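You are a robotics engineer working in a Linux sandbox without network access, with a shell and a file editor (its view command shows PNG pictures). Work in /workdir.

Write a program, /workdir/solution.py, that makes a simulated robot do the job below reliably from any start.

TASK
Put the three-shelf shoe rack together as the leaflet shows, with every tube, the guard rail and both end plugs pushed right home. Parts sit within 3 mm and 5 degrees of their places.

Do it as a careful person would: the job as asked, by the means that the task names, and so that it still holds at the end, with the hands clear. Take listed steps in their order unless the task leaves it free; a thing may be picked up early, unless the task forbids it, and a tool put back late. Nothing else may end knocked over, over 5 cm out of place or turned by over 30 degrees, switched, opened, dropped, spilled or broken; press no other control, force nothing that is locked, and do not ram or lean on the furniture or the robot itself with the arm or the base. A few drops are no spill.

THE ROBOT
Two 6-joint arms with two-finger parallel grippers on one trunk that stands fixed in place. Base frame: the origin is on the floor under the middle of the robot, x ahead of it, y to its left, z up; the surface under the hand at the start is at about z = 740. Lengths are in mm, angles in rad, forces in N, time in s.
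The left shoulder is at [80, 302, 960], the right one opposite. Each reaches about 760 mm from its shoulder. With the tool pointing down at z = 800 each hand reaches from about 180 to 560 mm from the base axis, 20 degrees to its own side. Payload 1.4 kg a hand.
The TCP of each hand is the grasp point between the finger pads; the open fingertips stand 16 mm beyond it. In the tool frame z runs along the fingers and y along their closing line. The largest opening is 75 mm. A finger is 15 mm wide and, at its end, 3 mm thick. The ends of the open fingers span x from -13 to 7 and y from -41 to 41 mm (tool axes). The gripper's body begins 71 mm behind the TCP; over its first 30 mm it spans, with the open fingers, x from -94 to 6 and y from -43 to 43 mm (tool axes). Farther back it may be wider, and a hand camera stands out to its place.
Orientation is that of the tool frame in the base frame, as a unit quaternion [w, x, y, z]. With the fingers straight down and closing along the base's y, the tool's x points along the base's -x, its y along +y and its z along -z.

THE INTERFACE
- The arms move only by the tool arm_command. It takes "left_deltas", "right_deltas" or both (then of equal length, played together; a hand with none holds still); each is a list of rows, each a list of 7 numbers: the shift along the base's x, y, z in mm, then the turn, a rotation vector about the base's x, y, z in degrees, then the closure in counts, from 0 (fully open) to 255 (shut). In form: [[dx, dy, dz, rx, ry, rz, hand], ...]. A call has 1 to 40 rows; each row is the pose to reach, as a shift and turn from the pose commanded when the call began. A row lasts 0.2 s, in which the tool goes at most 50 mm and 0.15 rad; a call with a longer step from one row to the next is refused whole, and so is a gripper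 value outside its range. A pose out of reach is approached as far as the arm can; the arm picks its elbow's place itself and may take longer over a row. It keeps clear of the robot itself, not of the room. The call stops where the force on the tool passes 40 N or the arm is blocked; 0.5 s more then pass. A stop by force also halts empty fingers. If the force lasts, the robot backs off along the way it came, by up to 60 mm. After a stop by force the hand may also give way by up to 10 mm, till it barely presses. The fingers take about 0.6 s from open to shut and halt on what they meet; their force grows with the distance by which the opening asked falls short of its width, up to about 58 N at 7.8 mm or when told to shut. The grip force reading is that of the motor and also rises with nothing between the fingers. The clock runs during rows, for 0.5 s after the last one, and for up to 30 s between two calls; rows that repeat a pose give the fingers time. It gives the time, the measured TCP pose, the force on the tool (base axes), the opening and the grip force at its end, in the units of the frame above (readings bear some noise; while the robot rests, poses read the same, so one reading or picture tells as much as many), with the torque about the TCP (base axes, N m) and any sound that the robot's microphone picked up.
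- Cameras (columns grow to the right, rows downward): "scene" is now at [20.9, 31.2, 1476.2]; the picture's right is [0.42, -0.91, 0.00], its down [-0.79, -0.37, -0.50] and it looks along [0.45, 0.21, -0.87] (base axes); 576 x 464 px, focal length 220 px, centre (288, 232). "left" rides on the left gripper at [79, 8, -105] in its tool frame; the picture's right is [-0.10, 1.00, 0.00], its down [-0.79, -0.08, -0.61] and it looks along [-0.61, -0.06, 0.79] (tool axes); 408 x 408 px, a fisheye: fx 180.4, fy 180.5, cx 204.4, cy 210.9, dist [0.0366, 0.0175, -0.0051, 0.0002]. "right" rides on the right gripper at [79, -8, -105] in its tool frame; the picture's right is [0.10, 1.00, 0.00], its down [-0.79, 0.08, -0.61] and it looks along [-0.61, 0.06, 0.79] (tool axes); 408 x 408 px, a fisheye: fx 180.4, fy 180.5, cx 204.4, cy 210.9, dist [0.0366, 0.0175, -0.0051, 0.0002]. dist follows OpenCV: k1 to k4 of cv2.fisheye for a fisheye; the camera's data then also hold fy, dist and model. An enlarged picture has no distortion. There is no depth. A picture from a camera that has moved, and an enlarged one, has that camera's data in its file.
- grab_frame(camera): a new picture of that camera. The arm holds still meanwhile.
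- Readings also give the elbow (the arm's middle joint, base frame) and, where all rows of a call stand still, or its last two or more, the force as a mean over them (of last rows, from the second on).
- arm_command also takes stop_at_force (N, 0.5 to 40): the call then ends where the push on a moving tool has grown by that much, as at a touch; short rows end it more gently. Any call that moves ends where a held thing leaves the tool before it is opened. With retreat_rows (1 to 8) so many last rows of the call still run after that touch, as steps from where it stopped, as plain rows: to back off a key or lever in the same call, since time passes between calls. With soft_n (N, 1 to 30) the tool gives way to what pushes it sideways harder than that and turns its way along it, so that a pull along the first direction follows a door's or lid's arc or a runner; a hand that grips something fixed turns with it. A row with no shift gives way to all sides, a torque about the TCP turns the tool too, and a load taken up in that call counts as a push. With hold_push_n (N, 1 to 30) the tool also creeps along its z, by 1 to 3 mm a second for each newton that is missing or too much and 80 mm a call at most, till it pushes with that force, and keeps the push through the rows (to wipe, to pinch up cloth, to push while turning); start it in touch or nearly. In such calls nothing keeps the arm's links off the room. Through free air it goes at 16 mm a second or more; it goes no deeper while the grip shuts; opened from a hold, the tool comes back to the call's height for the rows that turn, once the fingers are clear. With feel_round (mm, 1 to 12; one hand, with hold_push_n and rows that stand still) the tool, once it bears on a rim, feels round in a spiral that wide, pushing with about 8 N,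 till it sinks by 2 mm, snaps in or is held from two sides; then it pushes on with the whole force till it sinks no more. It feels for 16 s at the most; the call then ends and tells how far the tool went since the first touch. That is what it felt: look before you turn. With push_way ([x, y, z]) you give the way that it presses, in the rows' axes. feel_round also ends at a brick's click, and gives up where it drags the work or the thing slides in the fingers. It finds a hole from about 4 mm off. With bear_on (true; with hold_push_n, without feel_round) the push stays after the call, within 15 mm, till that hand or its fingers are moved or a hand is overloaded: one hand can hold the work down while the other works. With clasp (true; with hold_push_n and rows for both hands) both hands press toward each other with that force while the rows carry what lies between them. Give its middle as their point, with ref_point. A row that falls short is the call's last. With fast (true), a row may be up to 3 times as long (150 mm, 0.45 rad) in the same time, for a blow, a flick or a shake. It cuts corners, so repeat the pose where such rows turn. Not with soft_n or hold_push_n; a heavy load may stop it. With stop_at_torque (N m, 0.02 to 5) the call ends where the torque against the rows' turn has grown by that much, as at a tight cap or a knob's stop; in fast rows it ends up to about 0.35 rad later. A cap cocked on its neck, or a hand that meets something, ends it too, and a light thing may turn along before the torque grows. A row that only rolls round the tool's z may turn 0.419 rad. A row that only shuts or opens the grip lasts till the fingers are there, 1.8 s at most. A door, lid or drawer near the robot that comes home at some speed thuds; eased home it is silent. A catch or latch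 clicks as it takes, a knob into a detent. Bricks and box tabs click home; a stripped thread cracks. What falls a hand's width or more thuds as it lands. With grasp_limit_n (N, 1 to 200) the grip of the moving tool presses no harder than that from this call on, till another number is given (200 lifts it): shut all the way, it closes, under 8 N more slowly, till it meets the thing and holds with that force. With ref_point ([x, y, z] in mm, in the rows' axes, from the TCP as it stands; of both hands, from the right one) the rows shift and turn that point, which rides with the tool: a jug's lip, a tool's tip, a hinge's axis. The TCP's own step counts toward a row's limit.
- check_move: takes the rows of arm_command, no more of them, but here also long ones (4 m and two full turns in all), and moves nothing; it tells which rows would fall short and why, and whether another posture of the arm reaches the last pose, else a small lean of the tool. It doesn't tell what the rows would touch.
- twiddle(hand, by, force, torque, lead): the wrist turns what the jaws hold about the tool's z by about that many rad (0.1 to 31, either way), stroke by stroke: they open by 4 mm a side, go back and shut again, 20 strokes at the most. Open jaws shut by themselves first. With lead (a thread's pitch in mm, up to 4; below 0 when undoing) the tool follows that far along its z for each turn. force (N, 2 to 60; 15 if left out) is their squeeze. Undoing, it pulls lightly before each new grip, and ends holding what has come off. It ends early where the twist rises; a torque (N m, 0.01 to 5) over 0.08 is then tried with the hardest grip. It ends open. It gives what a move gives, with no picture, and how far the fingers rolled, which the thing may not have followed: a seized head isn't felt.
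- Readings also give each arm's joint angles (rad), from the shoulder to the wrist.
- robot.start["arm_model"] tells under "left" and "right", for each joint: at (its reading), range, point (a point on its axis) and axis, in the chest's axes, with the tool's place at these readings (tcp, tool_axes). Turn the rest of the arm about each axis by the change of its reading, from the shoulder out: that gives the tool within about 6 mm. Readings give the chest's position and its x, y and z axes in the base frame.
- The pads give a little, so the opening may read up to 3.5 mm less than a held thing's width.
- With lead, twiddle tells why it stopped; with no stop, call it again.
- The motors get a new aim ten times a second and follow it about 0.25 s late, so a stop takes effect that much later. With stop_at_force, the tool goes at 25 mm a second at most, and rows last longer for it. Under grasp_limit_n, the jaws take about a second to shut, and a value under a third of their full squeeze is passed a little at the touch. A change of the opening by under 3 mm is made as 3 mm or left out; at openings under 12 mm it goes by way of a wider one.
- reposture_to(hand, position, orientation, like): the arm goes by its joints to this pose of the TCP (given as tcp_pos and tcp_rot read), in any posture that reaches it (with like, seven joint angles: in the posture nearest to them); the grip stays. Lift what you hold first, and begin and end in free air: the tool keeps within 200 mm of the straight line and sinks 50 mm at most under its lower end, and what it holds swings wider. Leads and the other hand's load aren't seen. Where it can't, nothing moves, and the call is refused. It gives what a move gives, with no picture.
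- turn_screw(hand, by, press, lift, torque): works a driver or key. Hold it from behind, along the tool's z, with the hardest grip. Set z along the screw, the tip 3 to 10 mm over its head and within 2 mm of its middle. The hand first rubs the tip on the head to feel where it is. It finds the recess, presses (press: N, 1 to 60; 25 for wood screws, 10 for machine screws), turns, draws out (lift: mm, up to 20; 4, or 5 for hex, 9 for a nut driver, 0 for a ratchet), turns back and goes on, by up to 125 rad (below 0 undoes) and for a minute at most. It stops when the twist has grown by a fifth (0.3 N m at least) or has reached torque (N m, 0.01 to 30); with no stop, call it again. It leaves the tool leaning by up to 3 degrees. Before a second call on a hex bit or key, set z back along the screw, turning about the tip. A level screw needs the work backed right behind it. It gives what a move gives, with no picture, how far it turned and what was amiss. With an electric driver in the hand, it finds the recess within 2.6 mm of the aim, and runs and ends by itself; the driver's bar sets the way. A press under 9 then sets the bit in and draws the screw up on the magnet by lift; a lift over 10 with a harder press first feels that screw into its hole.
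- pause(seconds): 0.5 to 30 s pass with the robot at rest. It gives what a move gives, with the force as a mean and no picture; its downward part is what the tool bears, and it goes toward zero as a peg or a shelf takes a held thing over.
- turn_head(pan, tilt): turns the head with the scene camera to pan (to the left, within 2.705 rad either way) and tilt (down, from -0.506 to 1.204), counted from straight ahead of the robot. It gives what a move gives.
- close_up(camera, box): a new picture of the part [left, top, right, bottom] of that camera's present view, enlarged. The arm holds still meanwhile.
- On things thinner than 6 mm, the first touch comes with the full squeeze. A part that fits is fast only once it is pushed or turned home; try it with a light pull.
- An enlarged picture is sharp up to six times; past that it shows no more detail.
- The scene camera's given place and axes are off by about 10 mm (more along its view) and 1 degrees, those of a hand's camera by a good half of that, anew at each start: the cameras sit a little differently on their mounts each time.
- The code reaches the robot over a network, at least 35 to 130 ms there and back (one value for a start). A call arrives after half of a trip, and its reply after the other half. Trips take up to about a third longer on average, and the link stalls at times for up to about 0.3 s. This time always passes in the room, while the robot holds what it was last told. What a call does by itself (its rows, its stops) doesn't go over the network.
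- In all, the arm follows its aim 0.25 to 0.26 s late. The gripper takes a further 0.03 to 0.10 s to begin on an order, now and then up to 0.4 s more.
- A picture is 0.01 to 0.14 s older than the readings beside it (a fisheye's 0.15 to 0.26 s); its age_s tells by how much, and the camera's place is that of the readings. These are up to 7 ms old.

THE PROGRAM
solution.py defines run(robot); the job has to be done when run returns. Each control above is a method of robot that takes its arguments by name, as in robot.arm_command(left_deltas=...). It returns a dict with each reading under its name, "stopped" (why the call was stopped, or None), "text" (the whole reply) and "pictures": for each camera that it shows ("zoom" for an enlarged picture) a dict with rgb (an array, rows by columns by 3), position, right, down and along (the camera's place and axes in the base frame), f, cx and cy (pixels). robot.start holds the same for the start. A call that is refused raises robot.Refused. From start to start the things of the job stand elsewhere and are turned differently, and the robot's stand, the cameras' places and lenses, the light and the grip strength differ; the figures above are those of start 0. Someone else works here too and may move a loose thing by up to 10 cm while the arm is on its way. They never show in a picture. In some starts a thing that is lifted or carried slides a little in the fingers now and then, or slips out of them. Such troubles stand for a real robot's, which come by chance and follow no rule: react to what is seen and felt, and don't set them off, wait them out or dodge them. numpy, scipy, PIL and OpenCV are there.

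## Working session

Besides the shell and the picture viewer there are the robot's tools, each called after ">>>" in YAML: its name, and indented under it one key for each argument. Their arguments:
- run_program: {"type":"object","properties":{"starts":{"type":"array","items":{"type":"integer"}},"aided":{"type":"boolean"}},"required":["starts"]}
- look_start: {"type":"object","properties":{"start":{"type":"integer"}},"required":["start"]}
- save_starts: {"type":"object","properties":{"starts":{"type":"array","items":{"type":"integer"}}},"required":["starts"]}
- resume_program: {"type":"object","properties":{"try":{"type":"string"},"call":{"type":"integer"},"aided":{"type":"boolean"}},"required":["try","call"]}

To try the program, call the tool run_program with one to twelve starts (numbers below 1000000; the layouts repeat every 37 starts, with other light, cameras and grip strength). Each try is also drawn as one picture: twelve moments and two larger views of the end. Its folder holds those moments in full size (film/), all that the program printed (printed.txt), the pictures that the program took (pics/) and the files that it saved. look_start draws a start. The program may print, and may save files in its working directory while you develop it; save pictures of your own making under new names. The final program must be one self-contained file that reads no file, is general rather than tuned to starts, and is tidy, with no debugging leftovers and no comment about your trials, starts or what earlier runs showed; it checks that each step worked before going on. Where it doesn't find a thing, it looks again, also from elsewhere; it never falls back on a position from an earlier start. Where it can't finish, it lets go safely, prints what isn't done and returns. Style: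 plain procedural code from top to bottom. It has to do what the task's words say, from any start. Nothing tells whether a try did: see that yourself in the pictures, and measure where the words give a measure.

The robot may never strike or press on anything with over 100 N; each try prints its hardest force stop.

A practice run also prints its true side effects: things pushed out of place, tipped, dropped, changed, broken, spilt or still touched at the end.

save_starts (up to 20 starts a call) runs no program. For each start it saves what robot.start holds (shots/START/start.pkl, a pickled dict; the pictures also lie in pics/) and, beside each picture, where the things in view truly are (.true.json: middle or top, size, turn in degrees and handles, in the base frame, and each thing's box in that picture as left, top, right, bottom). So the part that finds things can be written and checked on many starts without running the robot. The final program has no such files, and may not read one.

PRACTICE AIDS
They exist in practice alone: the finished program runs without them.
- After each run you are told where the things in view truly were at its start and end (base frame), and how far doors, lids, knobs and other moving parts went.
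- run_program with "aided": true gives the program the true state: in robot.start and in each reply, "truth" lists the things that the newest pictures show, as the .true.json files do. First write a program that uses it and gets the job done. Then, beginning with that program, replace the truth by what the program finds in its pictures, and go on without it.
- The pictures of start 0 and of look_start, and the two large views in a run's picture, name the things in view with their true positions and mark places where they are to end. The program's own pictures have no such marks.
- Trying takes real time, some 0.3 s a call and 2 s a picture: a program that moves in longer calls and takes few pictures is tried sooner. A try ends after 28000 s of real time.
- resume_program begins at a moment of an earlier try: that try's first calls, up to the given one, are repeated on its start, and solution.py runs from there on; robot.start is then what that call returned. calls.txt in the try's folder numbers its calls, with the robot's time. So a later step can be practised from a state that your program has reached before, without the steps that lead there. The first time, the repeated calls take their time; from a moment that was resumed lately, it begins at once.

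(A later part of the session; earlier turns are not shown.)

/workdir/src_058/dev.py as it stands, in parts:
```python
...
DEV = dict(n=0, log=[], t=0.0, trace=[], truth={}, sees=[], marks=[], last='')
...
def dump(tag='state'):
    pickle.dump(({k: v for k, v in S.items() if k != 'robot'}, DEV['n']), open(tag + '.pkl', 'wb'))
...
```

```bash
cd /workdir && cp -r src src_061_before_wrap && cat > tmp/wrap.py <<'EOF'
import tokenize, io, ast, sys
W=120
def attempt(txt):
    L=txt.split('\n'); toks=list(tokenize.generate_tokens(io.StringIO(txt).readline))
    stack=[]; cands={}; prev=None
    for t in toks:
        r,c=t.start
        if stack and prev is not None and prev.end[0]==r and t.type not in (tokenize.NL,tokenize.NEWLINE):
            kind={'for':0,'if':0.6,'and':1.2,'or':1.2,'else':1.2}.get(t.string) if t.type==tokenize.NAME else None
            if kind is None and prev.string==',' and t.string not in ')]': kind=1
            if kind is None and t.string in '+@' and t.type==tokenize.OP and prev.end[1]<c: kind=2.5
            if kind is not None: cands.setdefault(r,[]).append((c,len(stack),kind,stack[-1]+1,t.string))
        if t.type==tokenize.OP and t.string in '([{': stack.append(c)
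        if t.type==tokenize.OP and t.string in ')]}': stack.pop()
        prev=t
    for r,l in enumerate(L,1):
        if len(l)>W and not l.rstrip().endswith('# DEV') and l not in hopeless:
            ok=[(d*3+k-0.004*c+ (1.5 if len(l)-c<14 else 0),c,ind) for c,d,k,ind,s in cands.get(r,[]) if len(l[:c].rstrip())<=W and ind+len(l)-c<=W and c>ind+3]
            if not ok: hopeless.add(l); print('BY HAND',r,l); continue
            _,c,ind=min(ok)
            L[r-1:r]=[l[:c].rstrip(),' '*ind+l[c:]]
            return '\n'.join(L)
for f in ['core','move','see','shelves','parts','steps']:
    p=f'/workdir/src/{f}.py'; txt=old=open(p).read(); hopeless=set(); print('==',f)
    while True:
        new=attempt(txt)
        if new is None: break
        txt=new
    assert ast.dump(ast.parse(txt))==ast.dump(ast.parse(old))
    open(p,'w').write(txt)
EOF
python3 tmp/wrap.py; diff -r src_061_before_wrap src | grep '^>' | cut -c3- 
```

```text
== core
== move
BY HAND 124     """Drag what the hand grips along `way`, pulling harder, and a little upward, till it follows. Says how far it came."""
== see
== shelves
== parts
BY HAND 20     """Marks on both sides of a rod whose axis runs from A to B in the frame T (camera-from-part), a score, and the miss of its radius."""
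BY HAND 107     along = points[:, None] + (towards / np.linalg.norm(towards, axis=1, keepdims=True) * length)[:, None] * np.linspace(0.04, 1, 60)[:, None]
== steps
BY HAND 104     """Look for so many parts of a kind on the board, with the left hand's camera too if the scene camera shows too few."""
BY HAND 271     """Pose of a part at which the right hand can offer it and the left one take it, coming from `approach`, and its worth."""
BY HAND 303     """Pass what the right hand holds to the left one, which comes from `approach` and grips at `taking` (in the part's frame)."""
BY HAND 429     """Tool pose on an upright part at T. `hold` is the tool's pose in that part's frame, which is turned to this heading."""
BY HAND 679     """1 if, with the panel at T and the left arm in this posture, the arm hides nothing round the far sleeve from the scene camera."""
BY HAND 742     """Carry the held panel to `hover`. If the hand would hide its far sleeve there, it is shown to the scene camera on the way."""
BY HAND 767     """With the near sleeve on its tube, lower the far one, trying round about till it goes down. Says whether it did."""
BY HAND 924     """Push the next loose shelf away from the robot's trunk, with the right hand's shut fingers in the slot beside an end bar."""
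BY HAND 959     giving, plan = plan_hand_over(giving_grips(S['loose'][0], end, 0), [(G, shift(y=-10 * side, z=35) @ G) for G in takings if G is not None], SHELF_LOAD, 28)
BY HAND 1059     """Work the rail's bar and legs into a belief, and their tips unless it stands. Gives the picture of each leg that was seen."""
BY HAND 1094     """Bring both legs of the held rail into the far sockets and push it down. Once in, it is not lifted: it would take the shelf along."""
BY HAND 1169     """Stand the gripped rail upright and lift it out of its holders, bearing toward the far leg so that this does not jam."""
        line(hand, shift(*(0.85 * error)) @ now
             if upright else blend(now, target, 0.9), min(12, 0.5 + np.linalg.norm(error) / 2))
    links = np.vstack([np.linspace(points[1], points[2], 4, endpoint=False),
                       np.linspace(points[2], points[3], 6), motor])
    found = [posture(hand, shift(*(up * UP + back * inward)) @ T) for up in (0, 40, 90, 160, 240, 320)
             for back in (0, 70, 150, 240, -90)]
    colours, inside = sample(picture,
                             put(T, np.linspace(A, B, 96)[:, None] + np.arange(-n, n + 1)[:, None] * spacing * side))
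    strength = (np.log1p(across / 0.05) * across ** 2 / (across ** 2 + 6 * along ** 2
                                                         + 1e-6) * inside[rows]).astype(np.float32)
                                       flags=cv2.INTER_LINEAR | cv2.WARP_INVERSE_MAP).mean(0)
                        for s in range(-m - 2, m + 3)])
        u = peak(np.pad(profile[j:j + 5, column - loose - 1:column + loose + 2], 1,
                        'edge') - 1e-3 * np.pad(np.zeros((5, 2 * loose + 3)), 1, constant_values=1))[0]
    return [(picture, arc[7], seen[0],
             unit(seen[1] - seen[0]) * put(T, end)[2] / picture['f'] * abs(put(T, view + eye_at)[2]))], score
    x, information, left = fit(lambda x: np.array([(pixels(picture, put(picture['from'] @ T @ nudge(x), point)) - seen)
                                                   @ normal
    free = distances(along.reshape(-1, 3))[[name not in skip and name != 'board'
                                            for name in S['boxes']]].min(0, initial=99) > 1
    marks, score, miss = rod_sides(picture, T, A, B, radius, reach,
                                   0.7 + 3 * np.sqrt(lever @ belief['cov'][3:, 3:] @ lever))
    marks, score = rod_end(picture, T, end, outward, radius,
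                           1.5 + 3 * np.sqrt(normal @ point_doubt(belief, end) @ normal), plain)
    marks = [(picture, np.array(centre, float), pixels(picture, put(T, seen)), normal * put(T, seen)[2] / picture['f'])
             for normal in np.eye(2)]
    used = scores.max() > 0.4 and take_marks(belief, [(picture, middle + radius * side, u[0],
                                                       (u[1] - u[0]) / np.sum((u[1] - u[0]) ** 2))], 0.8)
             for top, score in openings(picture, BOARD_Z + TUBE_LENGTH, *TUBE_MOUTH)[:30]
             if off_rack(top) and top[0] < S['board'][1] + 110]
            score = max(blueness(p, edge) * rod_sides(p, p['from'], edge[0], edge[-1], 1.5, 1.5, 1.0)[1]
                        for p in pictures)
                      for p, score in openings(picture, PLUG_TOP - 7, 11.0, 4.5, 0, 0.6)[:40]
                      if x0 < p[0] < x1 and y0 < p[1] < y1], 20)
    marks = [(picture, centre, pixels(picture, put(T @ across, seen)), normal * put(T, centre)[2] / picture['f'])
             for normal in np.eye(2)]
        weak, strong = np.linalg.eigvalsh(np.cov(np.diff(patch, axis=1)[1:].ravel(),
                                                 np.diff(patch, axis=0)[:, 1:].ravel()))
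    x, information, _ = fit(lambda x: pixels(picture, put(inv(nudge(x)) @ C, point)) - pixel, spread(30, 0.01),
                            0.25 * picture['f'] / put(C, point)[2])
        x, information, left = fit(lambda x: np.concatenate([(pixels(p, put(inv(nudge(x)) @ start,
                                                                            points)) - seen).ravel()
        guesses.append((miss, flat(*(points[0, 0, :2] + 3.0 * np.array([i, j])), RIM_Z,
                                   (yaw + np.pi / 2) % np.pi - np.pi / 2)))
    x, _, left = fit(lambda x: np.concatenate([pixels(p, put(C @ T @ nudge(x), socket)) - seen
                                               for p, socket, seen in found]),
        model = detail(cv2.remap(small, u[..., 0], u[..., 1], cv2.INTER_LINEAR, borderMode=cv2.BORDER_REFLECT),
                       8) * mask[..., None]
        box(('wall', level, end), S['rack'][level] @ shift(end * HALF_LENGTH, 0, PANEL_HEIGHT / 2),
            (8, HALF_WIDTH + 8, PANEL_HEIGHT / 2))
        options = [(0, rigid(R, radial(hand, heading, radius, z, 0)[:3, 3])) for radius in (270, 360, 450)
                   for z in (1060, 1140)]
        pictures.append(close_view(camera,
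                                   [[x, y + dy, z] for x in (x0, x1) for dy in (-75, 75) for z in (760, 916)], 0))
    S.update(rack=[shelves[1]], loose=[shelves[2], shelves[0]], spare=shelves[2], posts=[], walls=[], caps=[],
             guard=None, missed=[])
    S['board'] = np.array([middle[:, 0].min() - 250, middle[:, 0].min() - 25, right[:, 1].max() + 80,
                           left[:, 1].min() - 20])
    points = np.vstack([T[:3, 3] for T in S['tubes']]
                       + [put(T, [side * HALF_WIDTH, 0, 0]) for T in S['panels'] for side in (-1, 1)])
                   lambda T,
                   least: ease(hand, [tool_for(hand, T), tool_for(hand, shift(z=45) @ T)], 26, least=least), -99)
               for x in range(240, 441, 20) for y in range(-60, 101, 20) for z in (920, 940, 980, 1020, 1060)
               for yaw in (-55, -40, -25, -10, -3, 5, 20)]
            take_up('left', T, S['right']['held']['own'],
                    [flat(*spare, TABLE_Z, yaw) @ rest for yaw in np.radians(range(0, 360, 15))])
SHELF_LOAD = 1.6, np.array([0, 0, -15.0]), np.insert(grid(-201, 201, -103, 103, 33.5, -19).reshape(-1, 3),
                                                     3, 19, axis=1)
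    ways = [(1 - share, [flat(T[0, 3], goal[1, 3], RIM_Z, yaw_of(goal)), goal]) for share in (1, 0.7, 0.4)
            for goal in [blend(T, place, share)]]
    best, _ = easiest([(cost + abs(along) / 500, (bar_grip(end, np.sign(T[0, 1]), along, pitch), way))
                       for cost, way in ways
                           for end in (-1, 1) for along in range(-84, 40, 12) for pitch in range(35, 66, 5)], rate,
                      -0.8)
    return easiest([(abs(yaw) / 300 + max(0, 30 - abs(out + yaw - view)) / 60,
                     turned_to(post_top(level, k), hold, out + yaw))
        return ease('left', [G, shift(z=depth + 24) @ G, shift(z=TUBE_LENGTH + 20) @ G], 24,
                    skip=[('tube', n)], least=least)
        picks = [(abs(yaw) / 400 + (order[n] - min(order)) / 250 + 0.3 * misses_at(T),
                  (n, turned_to(T, hold, bearing('left', T[:3, 3]) + yaw), depth))
    best, _ = easiest([(abs(pitch - 50) / 300 + (depth - 32) / 300 + short / 28, (depth, pitch, short))
                       for depth in (32, 45, 53, 60, 70)
            if see_end(belief, picture, np.zeros(3), UP, radius,
                       skip) and np.linalg.norm(belief['T'][:3, 3] - T[:3, 3]) < 3:
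PANEL_LOAD = 0.6, np.array([0, 0, -60.0]), np.insert(grid(-112, 112, -112, -10, 17).reshape(-1, 3)[:, [0, 2, 1]],
                                                     3, 10, axis=1)
    grips = [(abs(pitch - 45) / 300 + depth / 400 - yaw / 100,
              tool(NEAR_SLEEVE - depth * UP, yaw, pitch) @ shift(z=yaw / 4))
    return len(points) > 0 and see_cloth_edge(belief, close_view('left', put(T, points), 40), points[0], points[-1],
                                              SLEEVE_RADIUS)
    whole = close_view('scene', put(T, [NEAR_SLEEVE - 30 * UP, FAR_SLEEVE, NEAR_SLEEVE + SLEEVE_DOWN,
                                        FAR_SLEEVE + SLEEVE_DOWN]), 36)
        return min(ease('left', [G], arm['gap'], arm['held'], least=least),
                   far_sleeve_shows(T, joints_for('left', G, 2)[0]))
    shown, worth = easiest([(abs(angle) / 300 + abs(y) / 1000 + x / 1000,
                             shift(-x, y) @ about(put(hover, NEAR_SLEEVE), np.radians(angle) * UP) @ hover)
    if not len(far_sleeve_in_sight()) and far_sleeve_shows(hover,
                                                           reach('left', tool_for('left', hover))) < 0.7 and worth > 0:
            settle('left', tool_for('left', shift(z=-10) @ tried @ tilted),
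                   put(S['left']['held']['pose'], FAR_SLEEVE + SLEEVE_DOWN), (1.5, 3), 2)
    grip('left', T, T @ G, T @ G @ SLEEVE_APPROACH, 22, SLEEVE_WIDTH,
         lambda: rod_is_there(T @ shift(*NEAR_SLEEVE), SLEEVE_RADIUS, skip))
    options = [(lean / 100 + abs(pitch - 80) / 300,
                about(tip, [0, np.radians(lean), 0]) @ tool(tip, 90, pitch) @ shift(z=-FINGER_CORNER[2]))
    G, _ = easiest(options, lambda G, least: ease('right', [shift(z=35) @ G, G, shift(by + 12) @ G], 0,
                                                  skip=[('loose', 0)], least=least), -0.5)
    end = min((-1, 1),
              key=lambda end: np.linalg.norm(put(S['loose'][0], [end * HALF_LENGTH, 0, 0]) - S['right']['point'][0]))
    takings = [easiest([(cost, G) for cost, G in grips if G[0, 3] * end > 0 and side * G[1, 3] == along], rate_placing,
                       0)[0] for along in (-70, -60)]
    grips = [(abs(along + 30) / 400 + abs(pitch - 40) / 300, bar_grip(end, np.sign(seat[0, 1]), along, pitch))
             for end in (-1, 1)
             for along in range(-70, 40, 10)
             for pitch in range(15, 66, 3) if (along + 106) * np.tan(np.radians(pitch)) > 17]
        return min(rate_placing(G, least),
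                   ease('left', [T @ G, shift(z=60) @ T @ G], 28, skip=[('loose', 0), 'table'], least=least))
                                                   + [[end * HALF_LENGTH, 0, z, 8] for end in (-1, 1)
                                                      for z in range(-70, 0, 15)])
                seen, score = find_ring(picture, picture['from'], mouth, 5,
                                        *SOCKET_MOUTH[:3]) if picture else (mouth, 0)
    G, _ = easiest(options, lambda G, least: ease('left', [G, shift(z=40) @ G, shift(by, 0, 40) @ G], 36,
                                                  skip=['board'], least=least), -0.5)
    picks = [(along / 600 + abs(pitch - 60) / 300, tool([-along, 0, 0], 0, pitch)) for along in range(110, 171, 15)
             for pitch in range(40, 91, 10)]
    return easiest(picks, lambda G, least: ease('right', [T @ G, shift(z=100) @ T @ G], 26, skip=['rail'], least=least),
                   0.2 if S['slide'] > 8 else -1)[0]
    grips = [(abs(pitch - 10) / 300 + beyond / 100, tool(np.zeros(3), -90, pitch, 90) @ shift(z=-beyond))
             for pitch in (0, 5, 10, 15) for beyond in (0, 5)]
    grip('right', T, T @ giving, shift(z=40) @ T @ giving, 26, TUBE_WIDTH,
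         lambda: see_standing_rail([12, 3, 1], [1.5, 0.1, 1]) < 5)
        if not see_sides(belief, close_view('scene', put(seat, [top, 0.45 * top]), 30), 0.45 * top, 0.85 * top,
                         TUBE_RADIUS, list(S['boxes']), 0.5):
    places = [(abs(yaw) / 300 + max(0, 30 - abs(out + yaw - view)) / 100, corner_at(mouth + 2 * UP, out + yaw, pitch))
              for yaw in range(-48, 49, 12)]
    return easiest(places, lambda G,
                   least: ease('left', [G, shift(z=PLUG_STEM + 14) @ G], 28, skip=named('rack'), least=least), least)
        picks = [(abs(yaw) / 400, corner_at(T[:3, 3] - (PLUG_HEAD - 2) * UP, bearing('left', T[:3, 3]) + yaw, pitch))
                 for yaw in range(-75, 76, 15)]
        plans[pitch], picking = easiest(picks, lambda G, least: ease('left', [G, shift(z=30) @ G], 28, skip=['board'],
                                                                     least=least), least)
    head, sleeve = sample(picture, put(picture['from'],
                                       mouth + np.multiply.outer([[3, 5, 7, 9], [-14, -18, -22, -26]], UP)))[0].max(2)
             ('the lower tubes', place_tubes, 0), ('the lower panels', place_panels, 0),
             ('the middle shelf', place_shelf, 1),
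             ('the upper tubes', place_tubes, 1), ('the upper panels', place_panels, 1),
             ('the top shelf', place_shelf, 2),
```

```bash
cd /workdir && cp src_061_before_wrap/*.py src/ && cat src/head.py src/core.py src/see.py
```

```text
"""Put a three-shelf shoe rack together in the order of its leaflet.

The scene camera finds the parts, and each arm learns from its own camera where
its hand truly is. The left hand builds the rack on the middle shelf; the right
one passes it what lies beyond its reach. Every part is measured in the fingers
before it is fitted, and looked at again once the hand is clear.
"""
import itertools

import cv2
import numpy as np
from scipy.sparse.csgraph import dijkstra
from scipy.spatial.distance import cdist
from scipy.spatial.transform import Rotation

# Lengths are in mm. Poses are 4x4 matrices in the table frame, which is the
# base frame as the scene camera sees it, levelled on the shelves.
JOINTS = [0, 1, 3, 4, 5, 6]
UP = np.array([0.0, 0.0, 1.0])
FULL_OPEN = 75.0
OTHER = dict(left='right', right='left')

S = {}


class Failed(Exception):
    """Something did not go as planned."""


# ---------------------------------------------------------------- geometry

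def turn(v):
    return cv2.Rodrigues(np.array(v, float))[0]


def turn_vector(R):
    return Rotation.from_matrix(R).as_rotvec()


def rigid(R=np.eye(3), p=(0, 0, 0)):
    T = np.eye(4)
    T[:3, :3], T[:3, 3] = R, p
    return T


def shift(x=0.0, y=0.0, z=0.0):
    return rigid(p=(x, y, z))


def flat(x, y, z, yaw):
    return rigid(turn([0, 0, yaw]), (x, y, z))


def inv(T):
    return rigid(T[:3, :3].T, -T[:3, :3].T @ T[:3, 3])


def put(T, P):
    return np.asarray(P, float) @ T[:3, :3].T + T[:3, 3]


def nudge(x):
    return rigid(turn(x[3:6]), x[:3])


def twist(T):
    return np.r_[T[:3, 3], turn_vector(T[:3, :3])]


def about(point, v):
    R = turn(v)
    return rigid(R, point - R @ point)


def unit(v):
    return np.asarray(v, float) / np.linalg.norm(v)


def yaw_of(T):
    return np.arctan2(T[1, 0], T[0, 0])


def tool(p, yaw, pitch, roll=0.0):
    """Tool pose with the fingers heading `yaw`, dipping by `pitch` (degrees)."""
    a, b = np.radians([yaw, pitch])
    z = np.array([np.cos(b) * np.cos(a), np.cos(b) * np.sin(a), -np.sin(b)])
    y = np.array([-np.sin(a), np.cos(a), 0.0])
    return rigid(np.c_[np.cross(y, z), y, z] @ turn([0, 0, np.radians(roll)]), p)


def blend(A, B, s):
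    R = turn(s * turn_vector(B[:3, :3] @ A[:3, :3].T)) @ A[:3, :3]
    return rigid(R, A[:3, 3] + s * (B[:3, 3] - A[:3, 3]))


def gap_between(A, B):
    return np.r_[B[:3, 3] - A[:3, 3], turn_vector(B[:3, :3] @ A[:3, :3].T)]


# ---------------------------------------------------------------- the arms
# Each arm carries an error model that is learned from its camera's pictures:
# joint offsets, sag, play, a passing joint error, its foot and its camera mount.

OFFSET, SAG, PLAY, PASSING, FOOT, MOUNT = (slice(6 * k, 6 * k + 6) for k in range(6))
STIFFNESS = np.array([80.0, 80.0, 80.0, 10.0, 10.0, 10.0])
PASSING_SIZE = np.radians([0.05, 0.06, 0.08, 0.12, 0.12, 0.12])


def start_arm(hand):
    model = S['robot'].start['arm_model'][hand]
    size = np.r_[np.radians([1, 1, 1.5, 2, 2, 2, 0, 0.04, 0.08, 0.4, 0.4, 0.4, 0.08, 0, 0, 0, 0.06, 0.03]),
                 PASSING_SIZE, 12, 12, 6, np.radians([0.5, 0.5, 1]), 6, 6, 6, np.radians([0.5, 0.5, 0.5])]
    arm = dict(axis=np.array([unit(model['axis'][k]) for k in JOINTS]),
               point=np.array(model['point'])[JOINTS] + S['robot'].start['chest position'],
               at=np.array(model['at'])[JOINTS], range=np.array(model['range'])[JOINTS],
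               tcp=rigid(Rotation.from_matrix(np.array(model['tool_axes']).T).as_matrix(),
                         np.add(model['tcp'], S['robot'].start['chest position'])),
               x=np.zeros(36), cov=np.diag(size ** 2), way=np.zeros(6), closure=0, q=None, held=None)
    arm['x'][PLAY] = np.radians([-0.07, 0, 0, 0, -0.05, -0.02])
    arm['lengths'] = arm_lengths(arm)
    S[hand] = arm
    read_arm(hand, S['robot'].start)
    arm['command'] = chain(hand, arm['q'])[0]
    arm['mount'] = inv(arm['command']) @ camera_pose(S['robot'].start['pictures'][hand])


def arm_lengths(arm):
    foot, shoulder, elbow, wrist, yaw_point, roll_point = arm['point']
    upper, fore = elbow - shoulder, wrist - elbow
    bend = arm['at'][2] - np.arccos(unit(upper) @ unit(fore))
    link = np.linalg.norm(np.cross(yaw_point - wrist, arm['axis'][4]))
    centre = put(inv(arm['tcp']), yaw_point + arm['axis'][4] * ((roll_point - yaw_point) @ arm['axis'][4]))
    sense = np.sign(arm['axis'][4] @ np.cross(arm['axis'][3], arm['tcp'][:3, 2]))
    return (np.linalg.norm(upper), np.linalg.norm(fore), link, -centre[2], -centre[0],
            np.linalg.norm((shoulder - foot)[:2]), bend, sense)


def chain(hand, q):
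    """Nominal tool pose, and every joint's axis and a point on it."""
    arm, T, axes, points = S[hand], np.eye(4), [], []
    for axis, point, angle in zip(arm['axis'], arm['point'], q - arm['at']):
        axes.append(T[:3, :3] @ axis)
        points.append(put(T, point))
        T = T @ about(point, axis * angle)
    return T @ arm['tcp'], np.array(axes), np.array(points)


def jacobian(T, axes, points):
    return np.c_[np.cross(axes, T[:3, 3] - points), axes].T


def own_weight(T, axes, points):
    """Rough torque of gravity on every joint (N m)."""
    centres = np.vstack([points[0], (points[1:4] + points[2:5]) / 2, points[5], put(T, [-40, 0, -90])])
    weights = 9.8e-3 * np.array([0, 1.4, 1.0, 0.45, 0.4, 0.6])
    return np.array([axes[j] @ np.cross(weights[j:] @ (centres[j:] - points[j]), -UP) for j in range(6)])


def true_chain(hand, q):
    arm = S[hand]
    x = arm['x']
    load = own_weight(*chain(hand, q)) - [0, 7, 5.5, 1, 0, 0]
    T, axes, points = chain(hand, q + x[OFFSET] + x[SAG] * load + x[PLAY] * arm['way'] + x[PASSING])
    foot = shift(*x[FOOT][:3]) @ about(arm['point'][0], x[FOOT][3:])
    return foot @ T, axes @ foot[:3, :3].T, put(foot, points), load


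def read_arm(hand, reply):
    arm = S[hand]
    q = np.array(reply[hand + '_joint angles'])[JOINTS]
    T, axes, points = chain(hand, q)
    J = jacobian(T, axes, points)[:3]
    q = q + J.T @ np.linalg.solve(J @ J.T + 400 ** 2 * np.eye(3), reply[hand + '_tcp_pos'] - T[:3, 3])
    if arm['q'] is not None:
        step = q - arm['q']
        step *= np.abs(step) > 0.0008
        arm['way'] = np.clip(arm['way'] + step / 0.0015, -1, 1)
        keep = np.ones(36)
        keep[PASSING] = np.exp(-np.abs(step).max() / 0.25)
        arm['x'] *= keep
        arm['cov'] *= np.outer(keep, keep)
        arm['cov'][PASSING, PASSING] += np.diag((1 - keep[PASSING] ** 2 + 0.01) * PASSING_SIZE ** 2)
    arm.update(q=q, gap=reply[hand + '_finger_gap'], force=np.array(reply[hand + '_contact_force']))


def where(hand):
    """Best guess of the tool's true pose."""
    return true_chain(hand, S[hand]['q'])[0]


def camera_of(hand):
    return where(hand) @ S[hand]['mount'] @ nudge(S[hand]['x'][MOUNT])


def camera_slopes(hand):
    """How the camera's pose, in its own axes, follows the arm's error model."""
    arm, C = S[hand], camera_of(hand)
    _, axes, points, load = true_chain(hand, arm['q'])
    own = np.kron(np.eye(2), C[:3, :3].T)
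    J = own @ jacobian(C, axes, points)
    foot = own @ np.c_[np.eye(6)[:, :3], jacobian(C, np.eye(3), arm['point'][[0, 0, 0]])]
    return np.c_[J, J * load, J * arm['way'], J, foot, np.eye(6)]


def learn_arm(hand, seen, spread):
    """Kalman update of the error model from a camera pose that was measured."""
    arm, H = S[hand], camera_slopes(hand)
    K = arm['cov'] @ H.T @ np.linalg.inv(H @ arm['cov'] @ H.T + spread)
    arm['x'] = arm['x'] + K @ twist(inv(camera_of(hand)) @ seen)
    arm['cov'] = arm['cov'] - K @ H @ arm['cov']
    arm['cov'] = (arm['cov'] + arm['cov'].T) / 2


def bearing(hand, p):
    """Direction of a point from the arm's foot (degrees)."""
    d = np.asarray(p)[:2] - S[hand]['point'][0][:2]
    return np.degrees(np.arctan2(d[1], d[0]))


def posture(hand, T):
    """Joint readings for a nominal tool pose, and how far they are from their limits (rad)."""
    arm = S[hand]
    upper, fore, link, hand_length, aside, shoulder_out, bend, sense = arm['lengths']
    wrist = put(T, [-aside, 0, -hand_length])
    heading = np.radians(bearing(hand, wrist))
    out, across = np.array([np.cos(heading), np.sin(heading), 0]), np.array([-np.sin(heading), np.cos(heading), 0])
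    z = T[:3, 2]
    dip = np.arctan2(-z[2], z @ out) + np.pi / 2
    reach = np.array([np.linalg.norm((wrist - arm['point'][0])[:2]) - shoulder_out, wrist[2] - arm['point'][1][2]])
    reach -= link * np.array([np.sin(dip), np.cos(dip)])
    cosine = (reach @ reach - upper ** 2 - fore ** 2) / (2 * upper * fore)
    elbow = np.arccos(np.clip(cosine, -1, 1))
    shoulder = np.arctan2(*reach) - np.arctan2(fore * np.sin(elbow), upper + fore * np.cos(elbow))
    q = np.array([heading * arm['axis'][0][2], shoulder, elbow + bend, dip - shoulder - elbow - bend,
                  np.arccos(sense * z @ across), np.arctan2(sense * across @ T[:3, 0], across @ T[:3, 1])])
    return q, min((q - arm['range'][:, 0]).min(), (arm['range'][:, 1] - q).min(), 1.3 * (0.97 - cosine))


def joints_for(hand, target, rounds=4):
    """Joint readings that bring the true tool to `target`, and their margin."""
    T = target
    for _ in range(rounds):
        q, margin = posture(hand, T)
        T = chain(hand, q)[0] @ inv(true_chain(hand, q)[0]) @ target
    return q, margin


def reach(hand, target):
    q, margin = joints_for(hand, target)
    if margin < -0.03:
        raise Failed(f'the {hand} hand cannot reach {np.round(target[:3, 3])}')
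    return q

# ---------------------------------------------------------------- cameras

def camera_pose(picture):
    axes = np.c_[picture['right'], picture['down'], picture['along']]
    return rigid(Rotation.from_matrix(axes).as_matrix(), picture['position'])


def eye(name):
    """Camera-from-table transform, as well as it is known now."""
    return inv(S['scene'] if name == 'scene' else camera_of(name))


def pixels(picture, v):
    """Where points in the camera's frame show in a picture."""
    v = np.asarray(v, float)
    if picture.get('model') == 'fisheye':
        r = np.hypot(v[..., 0], v[..., 1]) + 1e-9
        angle = np.arctan2(r, v[..., 2])
        scale = angle * np.polyval([*picture['dist'][::-1], 1], np.minimum(angle, 1.6) ** 2) / r
    else:
        scale = 1 / np.maximum(v[..., 2], 1e-3)
    return np.stack([picture['f'] * scale * v[..., 0] + picture['cx'],
                     picture.get('fy', picture['f']) * scale * v[..., 1] + picture['cy']], -1)


def rays(picture, u):
    x = (u[..., 0] - picture['cx']) / picture['f']
    y = (u[..., 1] - picture['cy']) / picture.get('fy', picture['f'])
    r = np.hypot(x, y) + 1e-9
    if picture.get('model') == 'fisheye':
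        t = np.linspace(0, 1.6, 400)
        angle = np.interp(r, t * np.polyval([*picture['dist'][::-1], 1], t ** 2), t)
    else:
        angle = np.arctan(r)
    return np.stack([x / r * np.sin(angle), y / r * np.sin(angle), np.cos(angle)], -1)


def on_plane(picture, T, u):
    """Where pixels meet the xy plane of T (camera-from-plane), in T's coordinates."""
    X = inv(T)
    d = rays(picture, u) @ X[:3, :3].T
    t = -X[2, 3] / np.where(np.abs(d[..., 2]) < 1e-9, 1e-9, d[..., 2])
    return X[:3, 3] + d * np.where(t > 0, t, 1e6)[..., None]


def sample(picture, v):
    """Colours at a 2-D array of points in the camera's frame, and which are in view."""
    u = np.clip(pixels(picture, v) - 0.5, -1e4, 1e4).astype(np.float32)
    height, width = picture['rgb'].shape[:2]
    inside = (u[..., 0] > 1) & (u[..., 0] < width - 2) & (u[..., 1] > 1) & (u[..., 1] < height - 2)
    colours = cv2.remap(picture['rgb'].astype(np.float32), u[..., 0], u[..., 1], cv2.INTER_CUBIC,
                        borderMode=cv2.BORDER_REPLICATE)
    return colours.clip(0, 255), inside


def grid(x0, x1, y0, y1, spacing, z=0.0):
    x, y = np.meshgrid(np.arange(x0, x1 + 1e-6, spacing), np.arange(y0, y1 + 1e-6, spacing))
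    return np.stack([x, y, np.full_like(x, z)], -1)


def whole_view(name):
    picture = call('grab_frame', camera=name)['pictures'][name]
    picture['from'] = eye(name) if 'scene' in S else None
    return picture


def close_view(name, points, margin=8.0):
    """Enlarged picture round some points of the table frame, or None if they are out of view."""
    lens = S['lenses'][name]
    size = np.array(lens['rgb'].shape[1::-1])
    v = put(eye(name), np.reshape(points, (-1, 3)))
    v = v[v[:, 2] > 0.42 * np.linalg.norm(v, axis=1)]
    u = pixels(lens, v)
    u = u[(u > 0).all(1) & (u < size).all(1)]
    if not len(u):
        return None
    pad = margin * lens['f'] / (v[:, 2] if name == 'scene' else np.linalg.norm(v, axis=1)).min()
    middle, half = (u.min(0) + u.max(0)) / 2, np.maximum(np.ptp(u, axis=0) / 2 + pad, 14)
    border = 0 if name == 'scene' else 7
    low, high = np.maximum(middle - half, border), np.minimum(middle + half, size - border)
    picture = call('close_up', camera=name, box=[int(round(b)) for b in (*low, *high)])['pictures']['zoom']
    picture['eye'], picture['from'] = name, eye(name)
    return picture


def peak(score):
    """Sub-pixel place of the best score, and that score; -1 if it lies on the border."""
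    j, i = np.unravel_index(np.argmax(score), score.shape)
    if not (0 < j < score.shape[0] - 1 and 0 < i < score.shape[1] - 1):
        return np.array([i, j], float), -1.0
    w = score[j - 1:j + 2, i - 1:i + 2].astype(float)
    slope = np.array([w[1, 2] - w[1, 0], w[2, 1] - w[0, 1]]) / 2
    mixed = (w[2, 2] + w[0, 0] - w[0, 2] - w[2, 0]) / 4
    bend = np.array([[w[1, 2] + w[1, 0] - 2 * w[1, 1], mixed], [mixed, w[2, 1] + w[0, 1] - 2 * w[1, 1]]])
    return np.array([i, j]) + np.clip(-np.linalg.solve(bend - 1e-9 * np.eye(2), slope), -1, 1), score[j, i]


def ring_scores(picture, T, centre, reach, radius, wall, spacing, outer, arc=1.0):
    """How well a rim round a dark bore fits at every place near `centre` in the xy plane of T."""
    k = int(round(reach / spacing))
    n = k + int((radius + wall) / spacing) + 2
    colours, inside = sample(picture, put(T, grid(-n, n, -n, n, 1) * spacing + centre))
    light = np.log(colours.max(2) + 15)

    def at(r, angle):
        M = np.float32([[1, 0, n - k + r * np.cos(angle) / spacing], [0, 1, n - k + r * np.sin(angle) / spacing]])
        return cv2.warpAffine(light, M, (2 * k + 1, 2 * k + 1), flags=cv2.INTER_LINEAR | cv2.WARP_INVERSE_MAP)
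    score = 0
    for angle in (np.arange(24) - 11.5) * arc * np.pi / 12:
        rim = at(radius, angle)
        score = score + np.tanh((rim - at(radius - wall, angle)) / 0.25)
        score = score + outer * np.tanh((rim - at(radius + wall, angle)) / 0.25)
    return score / 24 / (1 + outer) * inside[n - k:n + k + 1, n - k:n + k + 1]


def find_ring(picture, T, centre, reach, radius=6.8, wall=1.9, outer=0.6, arc=1.0):
    centre = np.array(centre, float)
    for reach, spacing in ((reach, 0.5), (1.5, 0.25)):
        scores, k = ring_scores(picture, T, centre, reach, radius, wall, spacing, outer, arc), round(reach / spacing)
        tops = np.argwhere((scores == cv2.dilate(scores, np.ones((3, 3), np.uint8)))[1:-1, 1:-1]) + 1
        if not len(tops):
            return centre, -1.0
        j, i = max(tops, key=lambda u: scores[tuple(u)] - 0.12 * ((u - k) ** 2).sum() / k ** 2)
        u, score = peak(scores[j - 1:j + 2, i - 1:i + 2])
        centre[:2] += (u - 1 + [i, j] - k) * spacing
    return centre, score


# ---------------------------------------------------------------- prints

def learn_print(pictures, T, half_x, half_y, spacing=0.6):
    """Flat copy of a printed face (table-from-face T), from pictures that show it."""
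    total, weight = 0, 1e-6
    for picture in pictures:
        colours, inside = sample(picture, put(eye(picture['eye']) @ T, grid(-half_x, half_x, -half_y, half_y, spacing)))
        share = np.minimum(cv2.distanceTransform(inside.astype(np.uint8), cv2.DIST_L2, 3), 40)[..., None]
        total, weight = total + colours * share, weight + share
    return dict(rgb=(total / weight).astype(np.float32), half=np.array([half_x, half_y]), spacing=spacing)


def detail(image, size):
    image = np.sqrt(image.astype(np.float32).clip(0))
    return cv2.GaussianBlur(image, (0, 0), 0.8) - cv2.GaussianBlur(image, (0, 0), size)


def match_print(picture, T, copy, reach, half=11, shrink=1):
    """Points of a print (camera-from-face T) and the pixels where they are truly seen."""
    height, width = np.array(picture['rgb'].shape[:2]) // shrink
    image = cv2.resize(picture['rgb'][:height * shrink, :width * shrink], (width, height), interpolation=cv2.INTER_AREA)
    fine = (grid(0, 2 * width - 1, 0, 2 * height - 1, 1)[..., :2] + 0.5) * shrink / 2
    place = on_plane(picture, T, fine)[..., :2]
    inside = (np.abs(place) < copy['half']).all(2)
    nothing = np.zeros((0, 3)), np.zeros((0, 2))
    if inside.sum() < 2000:
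        return nothing
    place = ((place + copy['half']) / copy['spacing']).clip(-1e4, 1e4).astype(np.float32)
    footprint = np.median(np.minimum(*[np.linalg.norm(np.gradient(place, axis=a), axis=2)[inside] for a in (0, 1)]))
    source = cv2.GaussianBlur(copy['rgb'], (0, 0), max(0.3, 0.5 * footprint))
    model = cv2.remap(source, place[..., 0], place[..., 1], cv2.INTER_LINEAR, borderMode=cv2.BORDER_REPLICATE)
    model = detail(cv2.resize(model, (width, height), interpolation=cv2.INTER_AREA), 0.6 * half)
    image = cv2.copyMakeBorder(detail(image, 0.6 * half), reach, reach, reach, reach, cv2.BORDER_CONSTANT)
    usable = cv2.erode(inside[::2, ::2].astype(np.uint8), np.ones((2 * half + 1,) * 2, np.uint8), borderValue=0)
    stride = max(2 * half // 3, int(np.sqrt(usable.sum() / 120)))
    expected, seen = [], []
    for j, i in np.argwhere(usable[::stride, ::stride]) * stride:
        patch = model[j - half:j + half + 1, i - half:i + half + 1]
        weak, strong = np.linalg.eigvalsh(np.cov(np.diff(patch, axis=1)[1:].ravel(), np.diff(patch, axis=0)[:, 1:].ravel()))
        if weak < max(0.004, 0.06 * strong):
            continue
        window = image[j - half:j + half + 1 + 2 * reach, i - half:i + half + 1 + 2 * reach]
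        u, score = peak(cv2.matchTemplate(window, patch, cv2.TM_CCOEFF_NORMED))
        if score > 0.62:
            expected.append([i, j])
            seen.append(u - reach + [i, j])
    if not seen:
        return nothing
    return on_plane(picture, T, (np.array(expected) + 0.5) * shrink), (np.array(seen) + 0.5) * shrink


def agreeing(picture, T, points, seen, within):
    """The matches that are displaced alike, so that stray ones are left out."""
    if len(points) < 4:
        return points[:0], seen[:0]
    moved = seen - pixels(picture, put(T, points))
    apart = np.linalg.norm(seen[:, None] - seen, axis=2)
    alike = np.linalg.norm(moved[:, None] - moved, axis=2) < within + 0.07 * apart
    keep = alike[alike.sum(1).argmax()]
    return points[keep], seen[keep]


def fit(misses, prior, tolerance):
    """Small pose change that brings the misses (pixels) to zero, its information, and the misses left."""
    weight = np.linalg.cholesky(np.linalg.inv(prior)).T
    x = np.zeros(6)
    scales = np.array([0.1, 0.1, 0.1, 3e-4, 3e-4, 3e-4])
    for wide in (8, 4, 2, 1, 1, 1):
        r = misses(x)
        J = np.array([misses(x + d) - r for d in np.diag(scales)]).T / scales
        w = 1 / (tolerance ** 2 + (r / wide) ** 2)
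        information = J.T @ (J * w[:, None])
        x = x - np.linalg.solve(information + weight.T @ weight, J.T @ (w * r) + weight.T @ weight @ x)
    return x, information, misses(x)


def spread(mm, degrees):
    return np.diag(np.r_[np.broadcast_to(mm, 3), np.radians(np.broadcast_to(degrees, 3))] ** 2)


def face_points(T, copy):
    return put(T, grid(-copy['half'][0], copy['half'][0], -copy['half'][1], copy['half'][1], 15).reshape(-1, 3))


def track_print(pictures, T, copy, prior, rough=False):
    """Pose of a printed face near T, and the number of patches that bear it out."""
    count = 0
    for reach, shrink, tolerance in ((14, 3, 2.0), (6, 2, 1.0), (3, 1, 0.35))[0 if rough else 1:]:
        found = []
        for picture in pictures:
            C = eye(picture['eye'])
            points, seen = match_print(picture, C @ T, copy, reach, 11 if shrink == 1 else 8, shrink)
            found.append((picture, C, *agreeing(picture, C @ T, points, seen, 2.5 * shrink)))
        if sum(len(f[2]) for f in found) < 6:
            count = 0
            continue
        x, _, left = fit(lambda x: np.concatenate([(pixels(p, put(C @ T @ nudge(x), points)) - seen).ravel()
                                                   for p, C, points, seen in found]), prior, tolerance)
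        T = T @ nudge(x)
        count = int((np.linalg.norm(left.reshape(-1, 2), axis=1) < 2 * tolerance).sum())
    return T, count


def learn_point(hand, picture, point, seen):
    """Teach the arm that its camera shows a known point of the table frame where it had placed `seen`."""
    C, pixel = picture['from'], pixels(picture, put(picture['from'], seen))
    x, information, _ = fit(lambda x: pixels(picture, put(inv(nudge(x)) @ C, point)) - pixel, spread(30, 0.01), 0.25 * picture['f'] / put(C, point)[2])
    learn_arm(hand, inv(C) @ nudge(x), np.linalg.inv(information + np.linalg.inv(spread(100, 30))))
    picture['from'] = eye(hand)


def locate_hand(hand, faces, rough=False):
    """Find the hand's camera against shelf prints at known places and teach that to the arm."""
    copy, C = S['print'], eye(hand)
    H = camera_slopes(hand)
    prior = 4 * H @ S[hand]['cov'] @ H.T + spread(1.0, 0.15)
    start = C

    def improve(pairs, reach, shrink, tolerance):
        found = []
        for picture, T in pairs:
            points, seen = match_print(picture, C @ T, copy, reach, 11 if reach < 5 else 8, shrink)
            points, seen = agreeing(picture, C @ T, points, seen, 2.5 * shrink)
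            found.append((picture, put(T, points), seen))
        if sum(len(f[1]) for f in found) < 8:
            return C, None, 0
        x, information, left = fit(lambda x: np.concatenate([(pixels(p, put(inv(nudge(x)) @ start, points)) - seen).ravel()
                                                             for p, points, seen in found]), prior, tolerance)
        good = int((np.linalg.norm(left.reshape(-1, 2), axis=1) < 2 * tolerance).sum())
        return inv(nudge(x)) @ start, information, good

    if rough:
        picture = whole_view(hand)
        for reach, tolerance in ((24, 2.0), (6, 0.7)):
            C, _, good = improve([(picture, T) for T in faces], reach, 1, tolerance)
    pairs = []
    for T in faces:
        points = face_points(T, copy)
        v = put(C, points)
        points = points[v[:, 2] > 0.58 * np.linalg.norm(v, axis=1)]
        if len(points) > 40 and len(pairs) < 2:
            pairs.append((close_view(hand, points, 0), T))
    pairs = [pair for pair in pairs if pair[0] is not None]
    C, _, good = improve(pairs, 7, 2, 1.0)
    C, information, good = improve(pairs, 3, 1, 0.35)
    note('locate', hand, len(pairs), good, twist(start @ inv(C)) * [1, 1, 1, 57.3, 57.3, 57.3])  # DEV
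    if good < 15:
        return False
    learn_arm(hand, inv(C), np.linalg.inv(information * 12 / good + np.linalg.inv(spread(30, 5))) + spread(0.1, 0.015))
    return True
```

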